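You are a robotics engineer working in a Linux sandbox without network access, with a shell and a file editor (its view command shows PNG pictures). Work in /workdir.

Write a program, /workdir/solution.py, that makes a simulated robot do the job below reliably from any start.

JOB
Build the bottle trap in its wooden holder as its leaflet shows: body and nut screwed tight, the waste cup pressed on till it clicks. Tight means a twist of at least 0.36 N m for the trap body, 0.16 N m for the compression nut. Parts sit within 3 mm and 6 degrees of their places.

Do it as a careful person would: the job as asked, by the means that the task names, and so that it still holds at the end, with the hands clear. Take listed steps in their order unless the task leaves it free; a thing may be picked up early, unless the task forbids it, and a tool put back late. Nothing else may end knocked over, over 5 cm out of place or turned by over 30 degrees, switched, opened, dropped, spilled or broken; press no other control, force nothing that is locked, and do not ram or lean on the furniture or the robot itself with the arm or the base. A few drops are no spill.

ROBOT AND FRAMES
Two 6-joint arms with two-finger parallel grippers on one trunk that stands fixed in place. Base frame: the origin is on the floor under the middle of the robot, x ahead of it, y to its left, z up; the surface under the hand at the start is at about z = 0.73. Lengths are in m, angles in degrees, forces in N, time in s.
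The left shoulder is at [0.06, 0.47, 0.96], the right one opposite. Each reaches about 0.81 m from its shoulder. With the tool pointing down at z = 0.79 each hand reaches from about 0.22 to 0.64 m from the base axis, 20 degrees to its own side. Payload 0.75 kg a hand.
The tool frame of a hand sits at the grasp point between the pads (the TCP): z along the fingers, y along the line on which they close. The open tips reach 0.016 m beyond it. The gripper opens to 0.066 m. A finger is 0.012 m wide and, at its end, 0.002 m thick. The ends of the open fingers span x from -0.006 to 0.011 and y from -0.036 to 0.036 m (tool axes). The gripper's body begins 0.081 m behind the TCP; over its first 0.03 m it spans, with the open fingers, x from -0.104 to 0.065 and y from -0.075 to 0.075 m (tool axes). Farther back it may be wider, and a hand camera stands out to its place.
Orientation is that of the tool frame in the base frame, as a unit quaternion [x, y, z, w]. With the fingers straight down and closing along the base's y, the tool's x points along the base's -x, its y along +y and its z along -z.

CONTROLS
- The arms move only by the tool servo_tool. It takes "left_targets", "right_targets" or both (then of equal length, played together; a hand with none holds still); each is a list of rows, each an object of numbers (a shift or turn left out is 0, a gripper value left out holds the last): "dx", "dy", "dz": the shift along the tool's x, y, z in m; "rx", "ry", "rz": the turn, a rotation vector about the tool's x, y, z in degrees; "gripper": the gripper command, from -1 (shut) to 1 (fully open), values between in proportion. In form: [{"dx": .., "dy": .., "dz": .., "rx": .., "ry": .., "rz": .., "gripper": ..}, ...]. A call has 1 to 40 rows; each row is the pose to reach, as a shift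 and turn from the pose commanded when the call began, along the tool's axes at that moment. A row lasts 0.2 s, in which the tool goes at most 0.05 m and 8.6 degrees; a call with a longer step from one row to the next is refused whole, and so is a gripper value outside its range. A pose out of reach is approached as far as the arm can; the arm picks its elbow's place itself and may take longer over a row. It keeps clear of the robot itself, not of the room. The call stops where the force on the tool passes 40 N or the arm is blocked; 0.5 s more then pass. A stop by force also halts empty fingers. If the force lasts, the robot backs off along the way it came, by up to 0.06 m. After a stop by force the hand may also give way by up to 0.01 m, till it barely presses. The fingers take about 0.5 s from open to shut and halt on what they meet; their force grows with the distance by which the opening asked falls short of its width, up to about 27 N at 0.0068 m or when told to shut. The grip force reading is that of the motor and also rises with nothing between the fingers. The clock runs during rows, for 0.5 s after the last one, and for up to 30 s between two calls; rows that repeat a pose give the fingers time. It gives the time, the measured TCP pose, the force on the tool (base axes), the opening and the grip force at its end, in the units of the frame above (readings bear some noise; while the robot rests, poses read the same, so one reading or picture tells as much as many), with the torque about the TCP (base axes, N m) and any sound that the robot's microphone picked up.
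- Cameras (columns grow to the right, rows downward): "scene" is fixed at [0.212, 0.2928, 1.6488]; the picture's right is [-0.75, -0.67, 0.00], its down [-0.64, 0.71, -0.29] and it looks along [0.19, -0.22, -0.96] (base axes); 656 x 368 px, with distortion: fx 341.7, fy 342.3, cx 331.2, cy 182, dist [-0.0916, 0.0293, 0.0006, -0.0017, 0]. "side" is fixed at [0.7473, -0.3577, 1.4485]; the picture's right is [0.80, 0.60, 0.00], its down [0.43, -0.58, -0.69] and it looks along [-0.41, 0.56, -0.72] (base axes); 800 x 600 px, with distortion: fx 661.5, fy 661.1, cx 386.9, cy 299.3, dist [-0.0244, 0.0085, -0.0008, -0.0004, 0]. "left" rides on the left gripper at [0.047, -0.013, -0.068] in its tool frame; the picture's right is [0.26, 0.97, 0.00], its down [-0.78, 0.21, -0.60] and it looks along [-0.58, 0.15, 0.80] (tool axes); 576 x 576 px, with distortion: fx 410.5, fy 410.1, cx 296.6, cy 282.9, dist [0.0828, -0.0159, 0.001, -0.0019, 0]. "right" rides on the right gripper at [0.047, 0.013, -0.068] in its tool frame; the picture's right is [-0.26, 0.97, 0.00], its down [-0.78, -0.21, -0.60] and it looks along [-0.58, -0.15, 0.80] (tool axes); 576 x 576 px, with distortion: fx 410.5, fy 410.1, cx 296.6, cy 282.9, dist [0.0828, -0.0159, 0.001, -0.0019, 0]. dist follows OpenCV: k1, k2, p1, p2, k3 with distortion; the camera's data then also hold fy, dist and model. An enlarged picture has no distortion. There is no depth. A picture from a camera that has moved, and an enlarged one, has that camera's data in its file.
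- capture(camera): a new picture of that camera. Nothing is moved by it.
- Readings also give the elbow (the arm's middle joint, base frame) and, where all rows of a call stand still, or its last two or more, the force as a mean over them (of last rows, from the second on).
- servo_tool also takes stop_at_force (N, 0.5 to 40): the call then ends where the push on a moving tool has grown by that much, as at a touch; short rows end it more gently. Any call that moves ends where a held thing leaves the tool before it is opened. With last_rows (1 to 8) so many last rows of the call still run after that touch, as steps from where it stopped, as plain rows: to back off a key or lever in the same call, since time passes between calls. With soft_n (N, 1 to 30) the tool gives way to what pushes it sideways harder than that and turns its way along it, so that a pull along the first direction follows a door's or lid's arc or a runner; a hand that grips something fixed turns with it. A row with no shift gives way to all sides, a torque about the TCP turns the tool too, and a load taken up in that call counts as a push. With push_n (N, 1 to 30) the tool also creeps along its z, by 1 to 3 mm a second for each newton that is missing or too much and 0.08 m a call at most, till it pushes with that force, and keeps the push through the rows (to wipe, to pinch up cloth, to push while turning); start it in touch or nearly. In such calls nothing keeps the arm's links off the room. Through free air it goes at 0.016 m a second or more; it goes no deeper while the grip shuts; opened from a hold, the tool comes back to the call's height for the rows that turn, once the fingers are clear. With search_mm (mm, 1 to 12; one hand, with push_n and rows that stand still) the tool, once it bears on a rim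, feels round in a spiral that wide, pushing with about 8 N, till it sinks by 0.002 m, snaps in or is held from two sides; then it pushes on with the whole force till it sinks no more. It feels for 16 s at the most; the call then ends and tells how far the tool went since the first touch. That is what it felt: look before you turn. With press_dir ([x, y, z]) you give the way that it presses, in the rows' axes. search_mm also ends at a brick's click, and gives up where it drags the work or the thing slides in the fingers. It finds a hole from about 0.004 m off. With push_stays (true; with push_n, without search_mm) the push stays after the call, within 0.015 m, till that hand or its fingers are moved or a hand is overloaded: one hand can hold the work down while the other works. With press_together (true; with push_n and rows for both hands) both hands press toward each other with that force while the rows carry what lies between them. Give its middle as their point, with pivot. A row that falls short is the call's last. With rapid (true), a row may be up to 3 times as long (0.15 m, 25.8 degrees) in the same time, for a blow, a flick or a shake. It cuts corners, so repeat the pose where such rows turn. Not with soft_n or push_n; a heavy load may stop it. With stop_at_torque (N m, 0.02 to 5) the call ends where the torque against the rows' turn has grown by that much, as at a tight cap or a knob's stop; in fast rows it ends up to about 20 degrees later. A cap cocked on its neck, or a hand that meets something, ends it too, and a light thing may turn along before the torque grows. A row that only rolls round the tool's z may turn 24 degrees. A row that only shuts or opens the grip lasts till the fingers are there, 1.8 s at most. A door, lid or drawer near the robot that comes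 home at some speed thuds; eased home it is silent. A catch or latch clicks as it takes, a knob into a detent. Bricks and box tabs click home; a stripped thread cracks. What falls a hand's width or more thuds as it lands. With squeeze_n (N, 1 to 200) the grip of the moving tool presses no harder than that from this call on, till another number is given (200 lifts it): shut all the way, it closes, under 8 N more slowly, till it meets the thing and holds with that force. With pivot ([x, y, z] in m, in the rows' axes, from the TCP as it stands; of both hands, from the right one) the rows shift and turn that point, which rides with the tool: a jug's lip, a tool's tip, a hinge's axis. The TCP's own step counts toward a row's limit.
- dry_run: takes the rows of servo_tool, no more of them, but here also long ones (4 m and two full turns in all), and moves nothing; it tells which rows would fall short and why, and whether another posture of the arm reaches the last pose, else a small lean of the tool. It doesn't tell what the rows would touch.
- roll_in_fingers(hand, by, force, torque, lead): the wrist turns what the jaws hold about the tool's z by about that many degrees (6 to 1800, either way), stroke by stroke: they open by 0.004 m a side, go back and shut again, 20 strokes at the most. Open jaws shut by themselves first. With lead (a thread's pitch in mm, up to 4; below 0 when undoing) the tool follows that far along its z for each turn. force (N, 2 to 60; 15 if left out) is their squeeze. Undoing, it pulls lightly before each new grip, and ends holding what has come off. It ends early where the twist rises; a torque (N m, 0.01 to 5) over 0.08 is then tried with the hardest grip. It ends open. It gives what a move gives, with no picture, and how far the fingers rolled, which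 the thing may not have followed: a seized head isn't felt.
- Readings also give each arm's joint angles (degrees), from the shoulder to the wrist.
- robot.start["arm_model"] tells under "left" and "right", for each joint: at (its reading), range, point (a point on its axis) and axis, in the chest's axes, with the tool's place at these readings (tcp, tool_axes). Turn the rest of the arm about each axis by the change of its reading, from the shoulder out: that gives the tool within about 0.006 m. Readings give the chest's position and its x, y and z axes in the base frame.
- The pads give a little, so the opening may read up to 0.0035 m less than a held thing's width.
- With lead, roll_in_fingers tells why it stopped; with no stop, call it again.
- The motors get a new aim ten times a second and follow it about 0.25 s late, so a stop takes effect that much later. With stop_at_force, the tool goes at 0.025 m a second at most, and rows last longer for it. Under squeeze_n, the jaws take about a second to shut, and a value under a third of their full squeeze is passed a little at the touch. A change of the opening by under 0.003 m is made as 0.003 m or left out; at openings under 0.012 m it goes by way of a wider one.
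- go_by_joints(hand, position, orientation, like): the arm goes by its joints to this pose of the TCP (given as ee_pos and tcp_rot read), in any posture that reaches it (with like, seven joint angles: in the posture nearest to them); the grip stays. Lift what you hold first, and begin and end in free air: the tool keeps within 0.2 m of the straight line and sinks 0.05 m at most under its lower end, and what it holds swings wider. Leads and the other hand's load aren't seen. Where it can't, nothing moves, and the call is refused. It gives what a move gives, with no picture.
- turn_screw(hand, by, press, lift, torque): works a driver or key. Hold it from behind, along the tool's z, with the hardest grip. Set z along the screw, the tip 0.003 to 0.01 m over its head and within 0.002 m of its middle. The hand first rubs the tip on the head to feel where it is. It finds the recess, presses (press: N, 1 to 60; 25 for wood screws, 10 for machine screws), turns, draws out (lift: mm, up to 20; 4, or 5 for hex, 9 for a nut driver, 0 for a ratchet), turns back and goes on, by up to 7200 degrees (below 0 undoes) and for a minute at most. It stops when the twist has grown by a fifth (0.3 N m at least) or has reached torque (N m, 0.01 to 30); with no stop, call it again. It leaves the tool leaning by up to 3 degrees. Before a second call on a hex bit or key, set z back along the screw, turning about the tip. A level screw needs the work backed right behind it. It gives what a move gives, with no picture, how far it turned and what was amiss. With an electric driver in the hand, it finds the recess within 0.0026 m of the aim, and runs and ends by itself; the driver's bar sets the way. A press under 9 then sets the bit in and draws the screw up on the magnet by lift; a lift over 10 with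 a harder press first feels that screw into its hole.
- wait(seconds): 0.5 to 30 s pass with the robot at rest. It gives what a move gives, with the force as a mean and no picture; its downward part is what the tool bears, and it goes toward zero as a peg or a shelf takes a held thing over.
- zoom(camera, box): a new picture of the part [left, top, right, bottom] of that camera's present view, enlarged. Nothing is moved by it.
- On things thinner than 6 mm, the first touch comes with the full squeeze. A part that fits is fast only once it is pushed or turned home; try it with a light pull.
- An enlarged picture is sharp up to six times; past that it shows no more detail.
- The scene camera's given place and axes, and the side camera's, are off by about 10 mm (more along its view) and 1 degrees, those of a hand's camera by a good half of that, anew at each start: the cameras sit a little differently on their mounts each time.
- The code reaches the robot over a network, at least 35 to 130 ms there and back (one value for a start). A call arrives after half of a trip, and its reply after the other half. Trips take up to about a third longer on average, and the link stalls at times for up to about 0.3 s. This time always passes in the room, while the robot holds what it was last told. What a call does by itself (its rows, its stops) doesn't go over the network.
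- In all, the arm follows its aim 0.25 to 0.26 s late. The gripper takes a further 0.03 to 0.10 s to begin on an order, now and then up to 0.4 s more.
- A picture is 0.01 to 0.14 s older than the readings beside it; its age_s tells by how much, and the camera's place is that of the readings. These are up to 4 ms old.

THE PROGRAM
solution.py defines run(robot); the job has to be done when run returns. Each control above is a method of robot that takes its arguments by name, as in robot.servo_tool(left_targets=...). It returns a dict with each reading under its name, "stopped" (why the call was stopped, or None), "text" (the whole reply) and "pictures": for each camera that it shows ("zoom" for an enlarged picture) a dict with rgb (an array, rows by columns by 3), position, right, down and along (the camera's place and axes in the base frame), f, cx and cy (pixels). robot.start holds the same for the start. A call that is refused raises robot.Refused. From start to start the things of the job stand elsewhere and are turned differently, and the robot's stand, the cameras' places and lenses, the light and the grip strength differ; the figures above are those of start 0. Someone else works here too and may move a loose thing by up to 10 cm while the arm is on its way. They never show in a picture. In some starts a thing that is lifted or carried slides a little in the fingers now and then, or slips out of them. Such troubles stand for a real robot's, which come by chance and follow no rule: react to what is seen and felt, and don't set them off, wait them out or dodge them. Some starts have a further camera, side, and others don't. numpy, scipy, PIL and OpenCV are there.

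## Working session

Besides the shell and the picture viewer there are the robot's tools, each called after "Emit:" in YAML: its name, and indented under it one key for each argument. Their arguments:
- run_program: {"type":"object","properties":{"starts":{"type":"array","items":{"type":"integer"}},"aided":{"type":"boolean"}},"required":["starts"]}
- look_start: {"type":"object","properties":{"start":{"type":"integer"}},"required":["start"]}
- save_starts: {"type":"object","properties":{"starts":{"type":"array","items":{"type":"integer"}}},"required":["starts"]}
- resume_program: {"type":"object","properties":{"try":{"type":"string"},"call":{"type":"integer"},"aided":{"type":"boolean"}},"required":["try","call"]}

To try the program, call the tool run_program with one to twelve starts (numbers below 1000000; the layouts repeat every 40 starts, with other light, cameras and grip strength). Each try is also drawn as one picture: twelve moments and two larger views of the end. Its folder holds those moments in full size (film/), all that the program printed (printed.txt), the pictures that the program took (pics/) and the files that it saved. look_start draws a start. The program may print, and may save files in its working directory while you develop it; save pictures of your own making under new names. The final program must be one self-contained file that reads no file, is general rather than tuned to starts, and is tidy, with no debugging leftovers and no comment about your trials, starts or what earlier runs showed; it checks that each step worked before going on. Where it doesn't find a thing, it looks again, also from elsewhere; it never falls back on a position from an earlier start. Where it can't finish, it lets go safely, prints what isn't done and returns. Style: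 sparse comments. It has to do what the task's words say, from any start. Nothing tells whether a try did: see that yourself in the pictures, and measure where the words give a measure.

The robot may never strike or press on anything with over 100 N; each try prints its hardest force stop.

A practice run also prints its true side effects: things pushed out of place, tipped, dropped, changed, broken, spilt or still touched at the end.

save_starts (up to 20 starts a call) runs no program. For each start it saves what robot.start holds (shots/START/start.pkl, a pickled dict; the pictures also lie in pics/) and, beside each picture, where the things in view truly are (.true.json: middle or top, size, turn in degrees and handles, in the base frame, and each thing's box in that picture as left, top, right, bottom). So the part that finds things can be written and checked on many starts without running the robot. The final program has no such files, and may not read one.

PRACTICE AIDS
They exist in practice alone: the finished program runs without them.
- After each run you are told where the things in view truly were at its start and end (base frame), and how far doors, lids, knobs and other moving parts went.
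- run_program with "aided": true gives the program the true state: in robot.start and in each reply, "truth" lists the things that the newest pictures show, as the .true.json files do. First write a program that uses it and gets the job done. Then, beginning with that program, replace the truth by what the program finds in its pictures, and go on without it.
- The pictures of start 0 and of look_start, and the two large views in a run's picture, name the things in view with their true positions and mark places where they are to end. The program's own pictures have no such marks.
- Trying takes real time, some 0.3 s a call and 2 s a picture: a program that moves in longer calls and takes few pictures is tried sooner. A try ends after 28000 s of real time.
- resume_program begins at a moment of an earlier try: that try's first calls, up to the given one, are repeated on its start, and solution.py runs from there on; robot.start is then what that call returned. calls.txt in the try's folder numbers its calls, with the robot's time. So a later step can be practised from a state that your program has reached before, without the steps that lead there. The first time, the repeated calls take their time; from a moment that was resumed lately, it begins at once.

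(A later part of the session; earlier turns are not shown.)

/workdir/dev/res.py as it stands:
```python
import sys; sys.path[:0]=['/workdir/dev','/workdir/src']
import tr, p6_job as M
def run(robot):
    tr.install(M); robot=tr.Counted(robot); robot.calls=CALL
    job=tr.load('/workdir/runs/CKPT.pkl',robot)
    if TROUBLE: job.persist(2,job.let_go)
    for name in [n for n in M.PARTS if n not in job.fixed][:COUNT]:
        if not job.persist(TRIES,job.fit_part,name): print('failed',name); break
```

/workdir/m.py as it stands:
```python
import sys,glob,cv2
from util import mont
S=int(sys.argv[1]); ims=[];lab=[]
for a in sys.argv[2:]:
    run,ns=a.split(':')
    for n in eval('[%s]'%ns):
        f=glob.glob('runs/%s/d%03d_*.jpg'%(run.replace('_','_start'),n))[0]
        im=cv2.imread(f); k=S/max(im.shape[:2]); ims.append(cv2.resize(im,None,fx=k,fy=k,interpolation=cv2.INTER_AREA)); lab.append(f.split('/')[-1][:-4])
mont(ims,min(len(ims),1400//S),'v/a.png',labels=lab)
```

View /workdir/v/a.png

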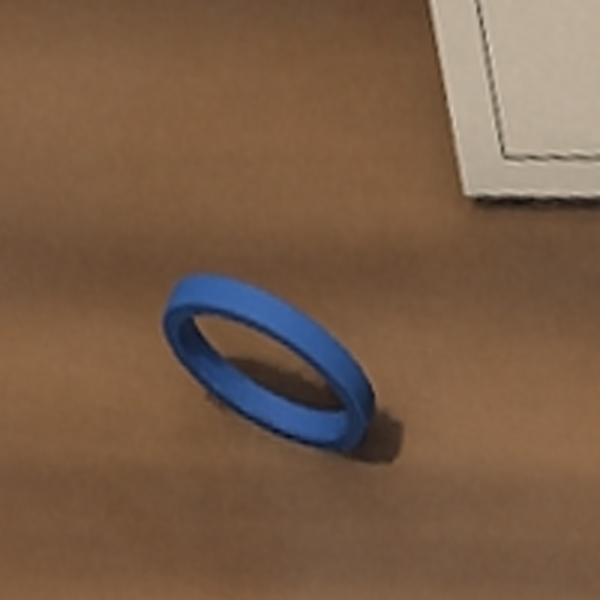

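```bash
cd /workdir && cat R.sh; cat dev/tr.py | head -120; sed -n 150,200p runs/089_start62/log.txt
```

```text
#!/bin/bash
# R.sh RUN CKPT COUNT TRIES : writes a resuming solution.py and tells the call
c=$(grep "^checkpoint $2 call" runs/$1/log.txt | tail -1 | awk '{print $NF}')
t=0; [[ "$2" == trouble* ]] && t=1
sed "s#CKPT#$1/$2#; s/CALL/$c/; s/TROUBLE/$t/; s/COUNT/${3:-8}/; s/TRIES/${4:-4}/" dev/res.py > solution.py; echo call $c
"""Development tracing: logs and annotated pictures."""
import sys,time,pickle,inspect as _i; sys.path[:0]=['/workdir/dev','/workdir/src','/workdir']
import numpy as np, cv2
np.set_printoptions(precision=1,suppress=True,linewidth=170)
LOG=[None]; CNT=[0]; T0=time.process_time()
def log(*a):
    if LOG[0] is None: LOG[0]=open('log.txt','w')
    print(*a,file=LOG[0],flush=True)
def install(M):
    MM,DEG,inv=M.MM,M.DEG,M.inv
    def f6(T): d=M.untwist(T); return np.r_[d[:3]*1e3,d[3:]/DEG]
    def draw(v,shape,T,tag):
        k=1.25; im=cv2.resize(v.rgb[...,::-1],None,fx=k,fy=k,interpolation=cv2.INTER_CUBIC)
        for x,y in (v.pixels(v.outline(shape,T)[0])+0.5)*k-0.5: cv2.circle(im,(int(x*16),int(y*16)),14,(0,255,0),-1,cv2.LINE_AA,4)
        CNT[0]+=1; cv2.imwrite('d%03d_%s.jpg'%(CNT[0],tag.replace(' ','_')),im); return CNT[0]
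    depth=[0]
    def wrap(cls,name,after=None,before=None):
        if not hasattr(cls,name): return
        f=getattr(cls,name)
        def g(s,*a,**k):
            if before: before(s,*a,**k)
            try: r=f(s,*a,**k)
            except M.Trouble as e:
                if not getattr(e,'told',0): log('   !! %s: %s'%(name,e)); e.told=1
                raise
            if after: after(r,s,*a,**k)
            return r
        setattr(cls,name,g)
    fits=[]; fit0=M.fit
    def fit(views,shape,T,spread,reaches=(12,5,3)):
        r=fit0(views,shape,T,spread,reaches); fits.append((views,shape,r)); del fits[:-900]; return r
    for m in list(sys.modules.values()):
        if getattr(m,'fit',None) is fit0: m.fit=fit
    B=M.Builder; see0=B.see
    def keep(v,name,caller,starts,a,T):
        names={id(sh):n for n,sh in M.SHAPES.items()}
        pickle.dump(dict(jpg=cv2.imencode('.jpg',v.rgb,[cv2.IMWRITE_JPEG_QUALITY,97])[1],camera=v.camera,f=v.f,centre=v.centre,backdrop=v.backdrop,screens=[(names.get(id(sh),sh),P) for sh,P in v.screens],name=name,caller=caller,starts=starts,args=a[:2],T=T,n=CNT[0]+1),open('sees.pkl','ab'))
    fit1=fit
    def hover_fit(views,shape,T,*a,**k):
        r=fit1(views,shape,T,*a,**k)
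        if sys._getframe(1).f_code.co_name=='hover': log('   neck d',f6(inv(T)@r.pose),'top',M.apply(r.pose,[0,0,shape[0].top])*1e3,'%.2f %d'%(r.score,r.count),'#%d'%draw(views,shape,r.pose,'neck'))
        return r
    id0=M.identify
    def hover_id(view,name,starts,*a):
        r=id0(view,name,starts,*a)
        if sys._getframe(1).f_code.co_name=='hover': log('   neck d',f6(inv(starts[0])@r[0]),'top',M.apply(r[0],[0,0,M.SHAPES[name][0].top])*1e3,'%.2f 0'%r[1],'#%d'%draw(view,M.SHAPES[name],r[0],'neck'))
        return r
    M.identify=hover_id
    def see(s,hand,name,starts,*a,**k):
        fits.clear(); caller=sys._getframe(1).f_code.co_name
        try: r=see0(s,hand,name,starts,*a,**k)
        except M.Trouble as e:
            v,sh,f=max(fits,key=lambda x:x[2].score); keep(v,name,caller,starts,a,None); log('  see FAIL',caller,name,'%.2f %d'%(f.score,f.count),'#%d'%draw(v,sh,f.pose,'fail_'+name)); raise
        f=[x[2] for x in fits if x[2].pose is r[0]]; f=f[0] if f else fits[-1][2]
        keep(r[1],name,caller,starts,a,r[0])
        log('  see',caller,name,'d',f6(inv(starts[0])@r[0]),'at',r[0][:3,3]*1e3,'lean %.1f'%(M.lean_of(r[0])/DEG),'%.2f %d sh %.2f'%(f.score,f.count,f.share),'#%d'%draw(r[1],M.SHAPES[name],r[0],caller+'_'+name),'col %d/%d'%M.colour_votes(r[1],name,r[0])); return r
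    B.see=see
    now=lambda s:'t=%.0f c=%d'%(max(h.reply['time_s'] for h in s.hands),getattr(s.robot,'calls',0))
    def desc(T): return 'lean %.0f'%(180-M.lean_of(T)/DEG)
    wrap(B,'check_load',after=lambda r,s,h,*a,**k:log('   load w %.1f'%(h.width*1e3),h.load[1][:3,3]*1e3,'yaw %.1f'%(M.heading((h.tool@h.load[1])[:3,0])/DEG)))
    wrap(B,'insert',before=lambda s,h:log('insert',h.load[0],now(s)))
    wrap(B,'set_down',before=lambda s,h:log('set down',h.load[0],now(s)))
    wrap(B,'inspect',after=lambda r,s,n,*a,**k:log('  inspect',n,np.array(s.seating(n)),now(s)))
    wrap(B,'fit_part',after=lambda r,s,n:ck(n,s))
    wrap(B,'prepare',after=lambda r,s:ck('cal',s))
    wrap(B,'let_go',before=lambda s:(ck('trouble%d'%s.robot.calls,s),log('let go',[h.load and h.load[0] for h in s.hands])))
    wrap(B,'seek',before=lambda s,n:log('seek',n,now(s)),after=lambda r,s,n:log('  sought',n,n in s.things,now(s)))
    wrap(M.Hand,'bear_down',after=lambda r,h,T,f:log('    bear',f,'%.1f'%r,h.miss(T,M.TIPS)*1e3))
    wrap(B,'slip_on',after=lambda r,s,h,tool,seat:log('  slip_on',r,h.miss(*tool(seat.mouth))*1e3,'lean %.1f'%(M.lean_of(h.tool@h.load[1])/DEG),'tips %.1f'%((M.apply(h.tool,[[-.0005,0,.016],[.0078,0,.016]])[:,2].min()-(h.tool@h.load[1])[2,3])*1e3)))
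    wrap(B,'stroke',after=lambda r,s,n,*a,**k:log('  stroke',n,r[0].side,'%.0f'%(r[2]/DEG)))
    wrap(B,'survey',after=lambda r,s:log('survey missing',set(M.PARTS)-set(s.things),now(s)))
    def cal(r,s,h):
        res=np.array([f6(inv(p)@h.tool_at(q)@h.camera@inv(sn)@p) for q,sn,p,w in h.sightings])
        log('calibrated',h.side,'rms',np.round(np.sqrt((res**2).mean(0))*10),'/10 off',h.error[:6]/DEG,'stand',h.error[9:12]*1e3,'%.1f'%(h.error[14]/DEG),'cam',h.error[15:18]*1e3,now(s))
    wrap(B,'calibrate',after=cal)
    wrap(B,'take',before=lambda s,n,h,hold,g:log('take',n,h.side,'w %.0f'%(hold.width*1e3),desc(s.things[n]@g),h.joints_for(s.things[n]@g)/DEG,now(s)))
    H=M.Hand; steps=[]
    def steer(r,h,T,p,*a,**k): steps.append(apply_(h,p))
    apply_=lambda h,p:M.apply(h.tool,p)
    wrap(H,'steer',after=steer)
    def path(kind):
        def f(r,h,T,point=M.PADS[:3,3],*a,**k):
            log('   ',kind,' '.join('(%.1f %.1f %.1f)'%tuple((x-M.apply(T,point))*1e3) for x in (steps or [apply_(h,point)]))); steps.clear()
        return f
    wrap(H,'settle',after=path('settle')); wrap(H,'lower',after=path('lower'))
    tw=[]
    def twist(r,h): tw.append('%.2f'%r)
    wrap(H,'twist',after=twist)
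    def wind(r,h,*a,**k): log('    wind',np.array(r[0]/DEG),'torques',' '.join(tw),'w %.1f'%(h.width*1e3),'F',np.array(h.reply[h.side+'_wrist_force'])); tw.clear()
    wrap(H,'wind',after=wind)
    wrap(H,'grip',after=lambda r,h,w,*a,**k:log('    grip %.1f -> %.1f %.0fN'%(w*1e3,h.width*1e3,h.reply[h.side+'_gripper_force'])))
    known=('arm_model','stopped','text','time_s','pictures','truth','chest position','chest axes')
    def read(r,h,reply):
        extra={k:v for k,v in reply.items() if k not in known and not k.startswith(('stops so','stopped in')) and not k.startswith(('left_','right_')) and 'joints allow' not in k}
        if extra or reply['stopped']: log('    reply',reply['stopped'],extra)
    wrap(M.Arm,'read',after=read)
    send0=M.Arm.send
    def send(h,aims,grip=None):
        q0,a0=h.q.copy(),h.aim.copy(); f=sys._getframe(1); names=[]
        while f and len(names)<4:
            if f.f_code.co_name!='g': names.append(f.f_code.co_name)
            f=f.f_back
        send0(h,aims,grip)
        pickle.dump(dict(side=h.side,q0=q0,a0=a0,aims=np.array(aims),q=h.q.copy(),trim=np.array(h.trim),load=h.load and h.load[0],w=h.width,by=names,F=h.reply[h.side+'_wrist_force'],Tq=h.reply[h.side+'_torque']),open('moves.pkl','ab'))
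    M.Arm.send=send
class Counted:
    def __init__(s,r): s.r=r; s.calls=0
    def __getattr__(s,k):
        f=getattr(s.r,k)
        if k in('start','Refused'): return f
        def g(**a): s.calls+=1; return f(**a)
        return g
def ck(name,b):
    r=b.robot; b.robot=None
    for h in b.hands: h.robot=None
    pickle.dump(b,open(name+'.pkl','wb')); b.robot=r
    for h in b.hands: h.robot=r
    log('checkpoint',name,'call',r.calls)
def load(path,robot):
    b=pickle.load(open(path,'rb')); b.robot=robot; b.__dict__.setdefault('failures',[]); b.__dict__.setdefault('moved',[])
let go ['tube seal', None]
    grip 0.0 -> 0.0 24N
survey missing {'tube seal'} t=722 c=446
seek tube seal t=722 c=446
  see FAIL examine tube seal 0.68 89 #36
  see FAIL examine tube seal 0.76 65 #37
  see FAIL examine tube seal 0.64 101 #38
   !! inspect: the tube seal is not where it should be
  see examine tube seal d [ 2.3  0.3  3.4 -4.7 48.4 26.3] at [410.1  49.3 900.1] lean 48.2 0.90 190 sh 0.89 #39 col 23/0
  sought tube seal True t=764 c=471
take tube seal left w 4 lean 51 [ 31.1  44.6  60.5  56.   78.9 -29. ] t=764 c=471
  see spot tube seal d [-0.4  0.7  0.4  0.1  0.1 -0. ] at [409.9  49.9 900.7] lean 48.4 0.92 393 sh 0.88 #40 col 24/0
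  see spot tube seal d [-0.1 -0.   0.1  0.  -0.1  0. ] at [409.9  49.8 900.9] lean 48.3 0.89 337 sh 0.76 #41 col 20/0
    settle (0.8 0.1 -0.5)
    lower (0.4 -0.8 -1.3)
    settle (0.4 -0.8 -0.5)
    lower (0.4 -0.8 -1.5)
    grip 0.0 -> 2.2 33N
  see check_load tube seal d [-0.4  1.   0.5  3.3 -0.4 -0. ] at [408.5  51.1 947. ] lean 48.1 0.77 233 sh 0.53 #42 col 13/0
   load w 2.2 [ 8.4 17.8 17.6] yaw 31.9
insert tube seal t=784 c=485
  see check_load tube seal d [ 0.1 -0.2 -0.6 -0.1  0.6  0. ] at [407.7  49.8 931.2] lean 0.8 0.87 235 sh 0.53 #43 col 13/0
   load w 2.2 [ 8.5 17.9 18.2] yaw 70.2
    settle (-0.1 -0.8 -0.2) (1.2 0.3 -0.3) (-0.1 -0.7 -0.3) (-0.9 0.4 -2.3) (-0.1 -2.5 -1.3) (0.2 1.3 -4.3)
  see check_load tube seal d [-0.1  0.1 -0.  -0.1  0.4 -0. ] at [407.7  50.8 908. ] lean 0.3 0.84 237 sh 0.54 #44 col 13/0
   load w 2.2 [ 8.7 17.8 18.2] yaw 70.2
   neck d [ 0.4 -0.5  0.2 -0.1 -0.6 -0. ] top [407.1  48.6 906.8] 0.53 0 #45
    settle (-0.3 0.3 -0.3)
  see check_load tube seal d [-0.2  0.3  0.2 -0.1  0.2  0.1] at [407.   48.4 909.7] lean 0.5 0.85 237 sh 0.54 #46 col 13/0
   load w 2.2 [ 8.8 17.6 17.8] yaw 70.5
   neck d [ 0.3 -0.2  0.1  0.1  0.  -0. ] top [407.4  48.3 906.9] 0.53 0 #47
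    grip 16.2 -> 16.1 0N
  see examine tube seal d [  0.3  -0.1 -40.3   0.1  -0.6  -0. ] at [407.2  48.3 869.4] lean 0.2 0.83 256 sh 0.63 #48 col 15/0
  inspect tube seal [67.5  0.2  0. ] t=812 c=506
  see examine tube seal d [ 0.  -0.   0.2  0.  -0.1  0. ] at [407.2  48.2 869.6] lean 0.1 0.84 270 sh 0.62 #49 col 15/0
  inspect tube seal [67.7  0.2  0. ] t=816 c=509
take tube seal left w 41 lean 10 [50.1 43.4 56.4 -4.1 73.3 53. ] t=816 c=509
  see spot tube seal d [-0.3 -0.  -0.1  0.  -0.1  0. ] at [407.1  48.3 869.6] lean 0.1 0.84 267 sh 0.59 #50 col 13/1
  see spot tube seal d [ 0.1  0.1  0.  -0.1  0.2  0. ] at [407.2  48.4 869.6] lean 0.2 0.86 261 sh 0.58 #51 col 13/1
    settle (-0.5 0.8 0.4)
    lower (-0.7 0.7 -1.3)
    settle (-0.7 0.7 -0.5)
    lower (-0.7 0.7 -1.5)
    grip 0.0 -> 39.6 33N
  see check_load tube seal d [ 3.   0.7 -3.8  0.1 -4.8 -0.1] at [410.5  46.5 918. ] lean 5.0 0.68 388 sh 0.86 #52 col 21/0
   load w 36.5 [ 0.6  0.8 22.4] yaw 0.3
set down tube seal t=835 c=523
    reply stopped in row 13 (left hand): the held thing left the tool; the commanded pose is now the measured one {}
   !! set_down: the left arm was stopped: stopped in row 13 (left hand): the held thing left the tool; the commanded pose is now the measured one
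checkpoint trouble525 call 525
let go ['tube seal', None]
```

```bash
cd /workdir && cat dev/res.py; cat dev/full.py; sed -n 200,235p runs/089_start62/log.txt; ./R.sh 089_start62 trouble633 1 5
```

```text
import sys; sys.path[:0]=['/workdir/dev','/workdir/src']
import tr, p6_job as M
def run(robot):
    tr.install(M); robot=tr.Counted(robot); robot.calls=CALL
    job=tr.load('/workdir/runs/CKPT.pkl',robot)
    if TROUBLE: job.persist(2,job.let_go)
    for name in [n for n in M.PARTS if n not in job.fixed][:COUNT]:
        if not job.persist(TRIES,job.fit_part,name): print('failed',name); break
import sys; sys.path[:0]=['/workdir/dev','/workdir/src']
import tr, p6_job as M
def run(robot):
    tr.install(M); M.run(tr.Counted(robot))
let go ['tube seal', None]
    grip 0.0 -> 0.0 26N
survey missing {'tube seal'} t=851 c=535
seek tube seal t=851 c=535
  see FAIL examine tube seal 0.20 95 #53
  see FAIL examine tube seal 0.09 156 #54
  see FAIL examine tube seal 0.26 99 #55
    reply None {'heard': 'thud'}
  see FAIL examine tube seal 0.89 98 #56
  see FAIL examine tube seal 0.74 55 #57
  see FAIL examine tube seal 0.68 57 #58
   !! inspect: the tube seal is not where it should be
  see FAIL examine tube seal 0.59 119 #59
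  see FAIL examine tube seal 0.61 117 #60
  see FAIL examine tube seal 0.88 24 #61
  see FAIL examine tube seal 0.59 175 #62
  see FAIL examine tube seal 0.63 176 #63
  see FAIL examine tube seal 0.59 177 #64
  see FAIL examine tube seal 0.62 176 #65
  see FAIL examine tube seal 0.41 146 #66
  see FAIL examine tube seal 0.59 145 #67
  sought tube seal False t=1042 c=633
checkpoint trouble633 call 633
let go [None, None]
    grip 66.0 -> 65.8 0N
survey missing {'tube seal'} t=1051 c=644
seek tube seal t=1051 c=644
  see FAIL examine tube seal 0.60 173 #68
  see FAIL examine tube seal 0.73 179 #69
  see FAIL examine tube seal 0.88 49 #70
  see FAIL examine tube seal 0.75 60 #71
  see FAIL examine tube seal 0.68 72 #72
   !! inspect: the tube seal is not where it should be
  see FAIL examine tube seal 0.61 119 #73
  see FAIL examine tube seal 0.62 140 #74
  see FAIL examine tube seal 0.88 24 #75
call 633
```

Emit:
resume_program:
  try: "089_start62"
  call: 633

```text
start 62: the program ran to its end; ended at 1473 s after 357 calls; force stops 0; side effects: none; picture: runs/090_start62/film.png
truly, at the start (base frame, m): trap bowl middle [0.412, -0.111, 0.76], turned -153.0 degrees; bowl seal middle [0.268, 0.103, 0.746], turned -67.0 degrees; inlet tube middle [0.586, 0.059, 0.782], turned -108.0 degrees; tube seal middle [0.298, 0.029, 0.747], turned -67.0 degrees; basket strainer middle [0.299, 0.237, 0.744], turned 172.0 degrees; trap body middle [0.462, 0.198, 0.756], turned 27.0 degrees; compression nut middle [0.559, -0.168, 0.742], turned 37.0 degrees; waste cup middle [0.311, -0.097, 0.749], turned 81.0 degrees; seal rest middle [0.281, 0.07, 0.737], turned 23.0 degrees; tube stand middle [0.525, -0.085, 0.747], turned -90.0 degrees; soap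 tank middle [0.31, 0.36, 0.753], turned -90.0 degrees; drip dish middle [0.395, 0.36, 0.738], turned -90.0 degrees; bristle head middle [0.49, 0.36, 0.749], turned -90.0 degrees; plate divider middle [0.375, -0.53, 0.778], turned -90.0 degrees; plate divider middle [0.415, -0.53, 0.778], turned -90.0 degrees; plate divider middle [0.455, -0.53, 0.778], turned -90.0 degrees
truly, at the end (base frame, m): trap bowl middle [0.435, 0.04, 0.768], turned -90.0 degrees; bowl seal middle [0.524, 0.22, 0.732], turned -54.0 degrees; inlet tube middle [0.434, 0.041, 0.853], turned -130.0 degrees; tube seal middle [0.636, 0.329, 0.75], turned 69.0 degrees; basket strainer middle [0.299, 0.237, 0.744], turned 172.0 degrees; trap body middle [0.437, 0.029, 0.826], turned -79.0 degrees; compression nut middle [0.559, -0.168, 0.742], turned 37.0 degrees; waste cup middle [0.311, -0.097, 0.749], turned 81.0 degrees; bristle head middle [0.49, 0.36, 0.749], turned -90.0 degrees; tank cap middle [0.565, 0.36, 0.739], turned -90.0 degrees; drip dish middle [0.395, 0.36, 0.738], turned -90.0 degrees; trap leaflet middle [0.771, 0.083, 0.863], turned -91.0 degrees; soap tank middle [0.31, 0.36, 0.753], turned -90.0 degrees; seal rest middle [0.281, 0.072, 0.737], turned 23.0 degrees; tube stand middle [0.525, -0.085, 0.747], turned -90.0 degrees; plate divider middle [0.375, -0.53, 0.778], turned -90.0 degrees
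Trouble: the bowl seal is not where it was
Trouble: the bowl seal is not where it was
Trouble: the bowl seal is not where it was
Trouble: the bowl seal is not where it was
Trouble: the bowl seal is not where it was
failed bowl seal
```

```bash
cd /workdir && grep -v "settle\|lower" runs/090_start62/log.txt | cut -c1-190 | head -90
```

```text
checkpoint trouble633 call 633
let go [None, None]
    grip 66.0 -> 65.8 0N
survey missing {'tube seal'} t=1051 c=644
seek tube seal t=1051 c=644
  see examine tube seal d [ -0.7   3.5   2.8 -11.5  29.    2.8] at [602.6 340.4 749.7] lean 90.4 0.68 446 sh 1.00 #1 col 24/0
  sought tube seal True t=1058 c=656
take bowl seal left w 4 lean 0 [ 55.4  33.6 102.2   4.4  43.4 -14.1] t=1058 c=656
  see spot bowl seal d [-0.1 -0.2  0.  -0.1 -0.1  0. ] at [239.1 110.9 744.2] lean 0.3 0.77 573 sh 0.90 #2 col 22/0
  see spot bowl seal d [-0.3 -0.2  0.2 -0.2  0.1 -0. ] at [238.8 110.8 744.4] lean 0.2 0.78 445 sh 0.63 #3 col 17/0
    grip 0.0 -> 3.6 33N
  see check_load bowl seal d [ 0.7 -0.3  0.7 -0.4  0.6  0.1] at [239.6 110.2 790.2] lean 0.8 0.78 348 sh 0.50 #4 col 14/0
   load w 3.6 [  3.2 -27.   15.9] yaw 0.0
set down bowl seal t=1081 c=672
    grip 17.6 -> 17.8 0N
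survey missing set() t=1101 c=688
take bowl seal left w 4 lean 0 [ 39.4  35.5 102.2   4.2  41.7 -19.9] t=1101 c=688
  see spot bowl seal d [-1.  -0.3  0.1 -0.1 -0.2  0. ] at [375.2 213.4 730.2] lean 0.1 0.88 627 sh 1.00 #5 col 24/0
  see FAIL spot bowl seal 0.86 188 #6
   !! take: the bowl seal is not where it was
checkpoint trouble694 call 694
let go [None, None]
    grip 30.8 -> 30.7 0N
survey missing {'bowl seal'} t=1121 c=705
seek bowl seal t=1121 c=705
  see examine bowl seal d [ -1.   -0.8   0.3  -0.1   0.2 135. ] at [375.1 213.1 730.3] lean 0.2 0.84 607 sh 1.00 #7 col 24/0
  sought bowl seal True t=1128 c=717
take bowl seal left w 4 lean 0 [39.2 38.1 96.8  4.1 44.4 24.9] t=1128 c=717
  see spot bowl seal d [-0.  -0.7  0.1  0.  -0.   0. ] at [375.6 213.6 730.4] lean 0.0 0.87 615 sh 0.99 #8 col 24/0
  see FAIL spot bowl seal 0.84 513 #9
   !! take: the bowl seal is not where it was
checkpoint trouble723 call 723
let go [None, None]
    grip 30.3 -> 30.2 0N
survey missing {'bowl seal'} t=1147 c=734
seek bowl seal t=1147 c=734
  see examine bowl seal d [-0.9 -0.6  0.2 -0.1  0.1 45. ] at [375.2 213.2 730.2] lean 0.2 0.83 607 sh 1.00 #10 col 24/0
  sought bowl seal True t=1154 c=746
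take bowl seal left w 4 lean 0 [ 33.2  38.4  96.1   4.1  44.7 -31.1] t=1154 c=746
  see spot bowl seal d [ 0.1  0.3 -0.1  0.   0.2 -0. ] at [375.1 213.6 730.1] lean 0.2 0.77 451 sh 0.73 #11 col 18/0
  see spot bowl seal d [ 0.1 -0.3  0.4 -0.1  0.3  0. ] at [375.4 213.4 730.4] lean 0.3 0.75 470 sh 0.66 #12 col 17/0
    grip 0.0 -> 3.4 33N
  see check_load bowl seal d [-0.5  0.2  1.  -0.   0.6  0. ] at [376.4 214.4 777.3] lean 0.5 0.82 334 sh 0.48 #13 col 14/0
   load w 3.4 [  3.1 -26.9  15.9] yaw 44.7
set down bowl seal t=1178 c=765
    grip 17.4 -> 17.3 0N
survey missing set() t=1194 c=780
take bowl seal left w 4 lean 0 [31.2 46.1 80.1  4.1 52.9 61.7] t=1194 c=780
  see spot bowl seal d [-0.7  0.5 -0.1  0.2  0.1 -0. ] at [436.8 228.  730. ] lean 0.1 0.82 617 sh 0.99 #14 col 24/0
  see spot bowl seal d [ 0.1  0.2  0.2  0.   0.2 -0. ] at [436.7 228.2 730.2] lean 0.2 0.81 504 sh 0.75 #15 col 18/0
    grip 0.0 -> 3.1 33N
  see check_load bowl seal d [-0.2 -1.2  2.6  2.2 -3.2  0.3] at [438.4 227.1 778. ] lean 4.0 0.82 310 sh 0.46 #16 col 13/0
   load w 3.1 [ 3.2 27.1 14. ] yaw 49.9
set down bowl seal t=1219 c=798
    grip 17.1 -> 16.8 0N
survey missing set() t=1245 c=816
take bowl seal left w 4 lean 0 [32.1 45.  82.4  4.3 51.6 42.8] t=1245 c=816
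  see FAIL spot bowl seal 0.29 260 #17
   !! take: the bowl seal is not where it was
checkpoint trouble819 call 819
let go [None, None]
    grip 66.0 -> 65.8 0N
survey missing {'bowl seal'} t=1262 c=830
seek bowl seal t=1262 c=830
  see examine bowl seal d [-0.5 -0.2  0.1 -0.2 -0.   0. ] at [455.6 175.7 730.1] lean 0.2 0.77 604 sh 1.00 #18 col 24/0
  sought bowl seal True t=1270 c=842
take bowl seal left w 4 lean 0 [31.  48.7 74.7  4.1 55.8 11.7] t=1270 c=842
  see spot bowl seal d [-0.3 -0.   0.1 -0.2  0.  -0. ] at [455.4 175.7 730.3] lean 0.2 0.80 459 sh 0.75 #19 col 18/0
  see spot bowl seal d [-0.2  0.1  0.1 -0.1 -0.   0. ] at [455.2 175.8 730.3] lean 0.1 0.75 465 sh 0.66 #20 col 16/0
    grip 0.0 -> 3.6 33N
  see check_load bowl seal d [ 1.  -0.2  0.2  0.  -0.   0.1] at [455.6 176.1 776.4] lean 0.2 0.80 382 sh 0.55 #21 col 15/0
   load w 3.6 [  3.1 -27.   18.1] yaw 0.1
set down bowl seal t=1292 c=860
    grip 17.6 -> 17.3 0N
survey missing set() t=1314 c=877
take bowl seal left w 4 lean 0 [30.7 46.3 79.7  4.2 53.  71.7] t=1314 c=877
  see spot bowl seal d [-0.7 -0.5 -0.  -0.1  0.3  0. ] at [436.7 227.6 730.1] lean 0.1 0.79 632 sh 1.00 #22 col 24/0
  see spot bowl seal d [ 0.2 -0.3  0.2 -0.2  0.1 -0. ] at [436.6 227.3 730.3] lean 0.2 0.78 503 sh 0.74 #23 col 18/0
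    grip 0.0 -> 3.8 33N
  see check_load bowl seal d [-0.3 -0.2  1.8  0.3  1.4 -1. ] at [438.9 226.4 779.9] lean 1.4 0.83 317 sh 0.47 #24 col 13/0
   load w 3.8 [ 3.4 27.1 15. ] yaw -40.7
set down bowl seal t=1337 c=893
    grip 17.8 -> 17.8 0N
survey missing set() t=1362 c=911
take bowl seal left w 4 lean 0 [ 28.6  46.6  79.1   4.2  53.8 -61.7] t=1362 c=911
  see spot bowl seal d [ 0.9  0.  -0.2  0.2  0.3 -0. ] at [494.3 228.  729.9] lean 0.1 0.82 640 sh 1.00 #25 col 24/0
  see spot bowl seal d [ 0.1  0.   0.2  0.1 -0.2  0. ] at [494.2 228.  730.1] lean 0.2 0.86 513 sh 0.75 #26 col 18/0
    grip 0.0 -> 3.6 33N
  see FAIL check_load bowl seal 0.93 320 #27
   !! check_load: the bowl seal is not where it was
```

```bash
cd /workdir && python m.py 520 090_62:6,9,17,27 && grep -v "settle\|lower" runs/090_start62/log.txt | cut -c1-190 | sed -n '90,130p'
```

```text
   !! check_load: the bowl seal is not where it was
checkpoint trouble928 call 928
let go ['bowl seal', None]
    grip 0.0 -> 3.6 33N
  see FAIL check_load bowl seal 0.93 121 #28
   !! check_load: the bowl seal is not where it was
set down bowl seal t=1392 c=933
    grip 17.6 -> 17.8 0N
survey missing set() t=1415 c=951
take bowl seal left w 4 lean 0 [30.8 46.4 79.6  4.1 53.1 71.4] t=1415 c=951
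  see spot bowl seal d [ 0.4 -0.8  0.1 -0.1 -0.  -0. ] at [436.7 227.5 730.1] lean 0.1 0.82 624 sh 1.00 #29 col 24/0
  see spot bowl seal d [-0.  -0.2  0.2 -0.1 -0.2 -0. ] at [436.5 227.6 730.3] lean 0.2 0.81 506 sh 0.74 #30 col 19/0
    grip 0.0 -> 3.1 33N
  see check_load bowl seal d [ 0.5  2.4  2.8 -1.5  0.9  0. ] at [438.5 226.1 778.9] lean 1.5 0.84 323 sh 0.48 #31 col 12/0
   load w 3.1 [ 3.2 27.  15.9] yaw -109.9
set down bowl seal t=1440 c=969
    grip 17.1 -> 17.3 0N
survey missing set() t=1463 c=984
take bowl seal left w 4 lean 0 [29.2 53.5 64.9  4.1 60.8 29.7] t=1463 c=984
  see spot bowl seal d [ 0.2  0.7 -0.   0.  -0.  -0. ] at [494.7 228.7 730. ] lean 0.1 0.88 621 sh 1.00 #32 col 24/0
  see FAIL spot bowl seal 0.83 185 #33
   !! take: the bowl seal is not where it was
```

View /workdir/v/a.png

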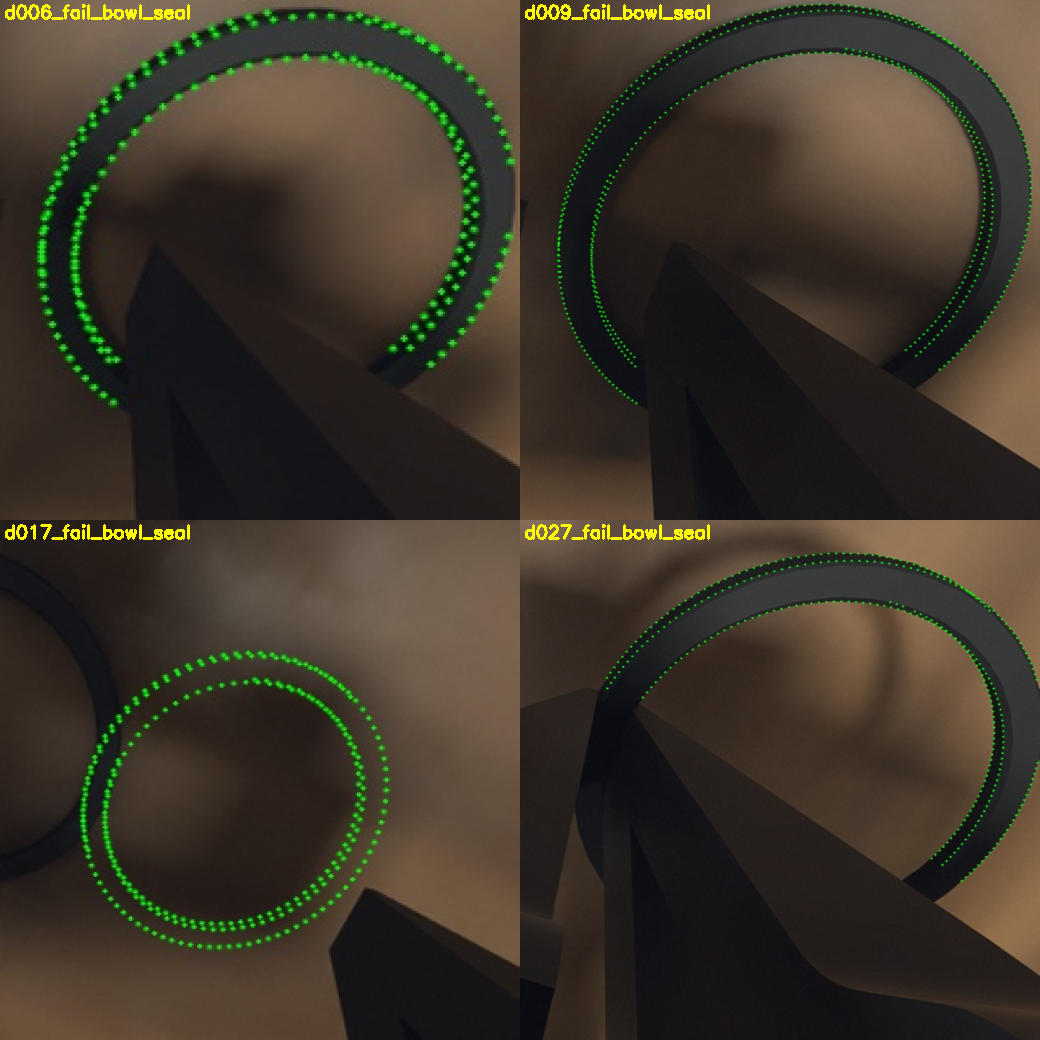

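```bash
cd /workdir && grep -h "see FAIL \(spot\|check_load\) .* seal" runs/0[6-9]*/log.txt | awk '{print $3,$4,$6}' | sort | uniq -c | sort -k4 -r | head -30; cat dev/sees.py; sed -n 1,140p src/p1_vision.py
```

```text
      2 check_load bowl 0.93
      2 check_load bowl 0.86
      1 spot tube 0.86
      1 spot bowl 0.86
      2 spot tube 0.85
      1 spot tube 0.84
      1 spot bowl 0.84
      1 spot bowl 0.83
      1 check_load bowl 0.74
      1 spot bowl 0.70
      1 spot bowl 0.64
      1 spot bowl 0.63
      2 spot tube 0.53
      1 spot tube 0.50
      1 check_load tube 0.49
      1 spot tube 0.48
      1 check_load tube 0.48
      3 spot tube 0.47
      1 spot tube 0.45
      1 spot tube 0.44
      1 check_load tube 0.44
      1 spot tube 0.42
      1 spot bowl 0.42
      1 check_load tube 0.42
      1 spot tube 0.41
      1 check_load tube 0.41
      2 check_load tube 0.40
      1 check_load tube 0.34
      1 spot bowl 0.29
      1 spot tube 0.13
import sys,pickle,time; sys.path[:0]=['/workdir/dev','/workdir/src']
from p6_job import *
from dbg import *
def records(run,file='sees.pkl'):
    with open(f'/workdir/runs/{run}/{file}','rb') as f:
        while True:
            try: yield pickle.load(f)
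            except EOFError: return
def view_of(r):
    C=r['camera']; v=View(dict(rgb=cv2.imdecode(r['jpg'],1),position=C[:3,3],right=C[:3,0],down=C[:3,1],along=C[:3,2],f=r['f'],cx=r['centre'][0],cy=r['centre'][1]),screens=[(SHAPES[s] if isinstance(s,str) else s,P) for s,P in r['screens']])
    v.backdrop=r['backdrop']; return v
from p0_geo import *


# ------------------------------------------------------------------ shapes
# Sizes are given in mm. A shape is a list of solids; each yields edge points and blocks rays.

def along(segments, step):
    points, tangents = [np.zeros((0, 3))], [np.zeros((0, 3))]
    for p, q in segments:
        count = max(1, int(norm(q - p) / step))
        points.append(p + (np.arange(count)[:, None] + 0.5) / count * (q - p))
        tangents.append(np.tile(unit(q - p), (count, 1)))
    return np.vstack(points), np.vstack(tangents)


class Lathe:
    """A turned solid: its (r, z) outline and the rings of it that show as edges."""

    CELL = 0.2 * MM

    def __init__(self, outline, rings):
        self.outline, self.rings = np.array(outline) * MM, np.array(rings) * MM
        self.radius, self.top = self.outline.max(0)
        self.bottom = self.outline[:, 1].min()
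        cells = (self.outline - [0, self.bottom - MM]) / self.CELL
        section = np.zeros((int(cells[:, 1].max()) + 6, int(cells[:, 0].max()) + 6), np.uint8)
        cv2.fillPoly(section, [np.round(cells * 16).astype(np.int32)], 1, shift=4)
        self.section = cv2.erode(section, np.ones((5, 5), np.uint8)).astype(bool)
        self.hull = ConvexHull(np.vstack([self.outline, self.outline * [-1, 1]])).equations

    def edges(self, eye, step):
        sides = []
        for (r0, z0), (r1, z1) in zip(self.outline[:-1], self.outline[1:]):
            if z1 - z0 > 2.5 * MM and r0 > 0:
                cosine = (r0 + (r1 - r0) / (z1 - z0) * (eye[2] - z0)) / (norm(eye[:2]) + 1e-9)
                if abs(cosine) < 1:
                    for a in heading(eye) + np.array([-1, 1]) * np.arccos(cosine):
                        out = np.array([np.cos(a), np.sin(a), 0])
                        sides.append((r0 * out + z0 * UP, r1 * out + z1 * UP))
        points, tangents = ([part] for part in along(sides, step))
        for r, z in self.rings:
            a = np.linspace(0, 2 * np.pi, max(12, int(2 * np.pi * r / step)), endpoint=False)
            points.append(np.c_[r * np.cos(a), r * np.sin(a), 0 * a + z])
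            tangents.append(np.c_[-np.sin(a), np.cos(a), 0 * a])
        return np.vstack(points), np.vstack(tangents)

    def blocks(self, P, eye):
        ray, size = unit(eye - P), np.hypot(self.radius, (self.top - self.bottom) / 2)
        to_middle = (self.top + self.bottom) / 2 * UP - P
        closest = (to_middle * ray).sum(1)
        near = norm(to_middle - closest[:, None] * ray, axis=1) < size
        t = np.maximum(closest[near] - size, 0)[:, None] + np.arange(0, 2 * size, 0.8 * MM)
        X = P[near, None] + ray[near, None] * t[..., None]
        row = np.clip(((X[..., 2] - self.bottom + MM) / self.CELL + 0.5).astype(int), 0, len(self.section) - 1)
        column = (np.hypot(X[..., 0], X[..., 1]) / self.CELL + 0.5).astype(int)
        near[near] = self.section[row, np.minimum(column, self.section.shape[1] - 1)].any(1)
        return near

    def gap(self, P):
        return (np.c_[np.hypot(P[:, 0], P[:, 1]), P[:, 2]] @ self.hull[:, :2].T + self.hull[:, 2]).max(1)

    def corners(self):
        a = np.arange(16) * np.pi / 8
        return np.vstack([np.c_[r * np.cos(a), r * np.sin(a), 0 * a + z] for r, z in self.outline])


class Block:
    """The convex solid round some points (or none), with straight edges."""

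    def __init__(self, points, segments=()):
        self.points, self.segments = np.reshape(points, (-1, 3)) * MM, np.array(segments) * MM
        self.faces = np.unique(ConvexHull(self.points).equations.round(7) if len(points) else [[0, 0, 0, 1.0]], axis=0)

    def edges(self, eye, step):
        return along(self.segments, step)

    def blocks(self, P, eye):
        a, b = (X @ self.faces[:, :3].T + self.faces[:, 3] + 0.3 * MM for X in (P, eye))
        t = a / (a - b + 1e-12)
        return ~((a > 0) & (b > 0)).any(1) & (np.where(a > 0, t, 0).max(1) < np.where(b > 0, t, 1).min(1))

    def gap(self, P):
        return (P @ self.faces[:, :3].T + self.faces[:, 3]).max(1)

    def corners(self):
        return self.points


class Moved:
    """A solid in another place."""

    def __init__(self, solid, frame):
        self.solid, self.frame, self.back = solid, frame, inv(frame)

    def edges(self, eye, step):
        P, D = self.solid.edges(apply(self.back, eye), step)
        return apply(self.frame, P), D @ self.frame[:3, :3].T

    def blocks(self, P, eye):
        return self.solid.blocks(apply(self.back, P), apply(self.back, eye))

    def gap(self, P):
        return self.solid.gap(apply(self.back, P))

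    def corners(self):
        return apply(self.frame, self.solid.corners())


def prism(polygon, bottom, top, shown='t', solid=True):
    """shown: edges at the (t)op, at the (b)ottom and (v)ertical ones."""
    low, high = (np.c_[polygon, np.full(len(polygon), z)] for z in (bottom, top))
    edges = {'t': zip(high, np.roll(high, 1, 0)), 'b': zip(low, np.roll(low, 1, 0)), 'v': zip(low, high)}
    return Block(np.vstack([low, high]) if solid else [], [edge for kind in shown for edge in edges[kind]])


def hexagon(radius):
    a = np.arange(6) * np.pi / 3
    return radius * np.c_[np.cos(a), np.sin(a)]


def oblong(x, y):
    return [(x, -y), (x, y), (-x, y), (-x, -y)]


def ring(inner, outer, height):
    outline = [(inner, 0.8), (inner + 0.8, 0), (outer - 0.5, 0), (outer, 0.5), (outer, height - 0.5),
               (outer - 0.5, height), (inner + 0.8, height), (inner, height - 0.8)]
    return [Lathe(outline, [outline[k] for k in (0, 3, 4, 7)])]


def disc(radius, bottom, top):
    return Lathe([(0, bottom), (radius, bottom), (radius, top), (0, top)], [(radius, top)])


def finger_outline(width):
    segments = []
    for side in (-1, 1):
        y = width / MM / 2 - 0.2
        segments += [((-1.5, side * (y + 0.1), 15.1), (-13.3, side * (y + 3.36), -17.3)),
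                     ((-0.5, side * y, 16), (7.8, side * y, 16)),
```

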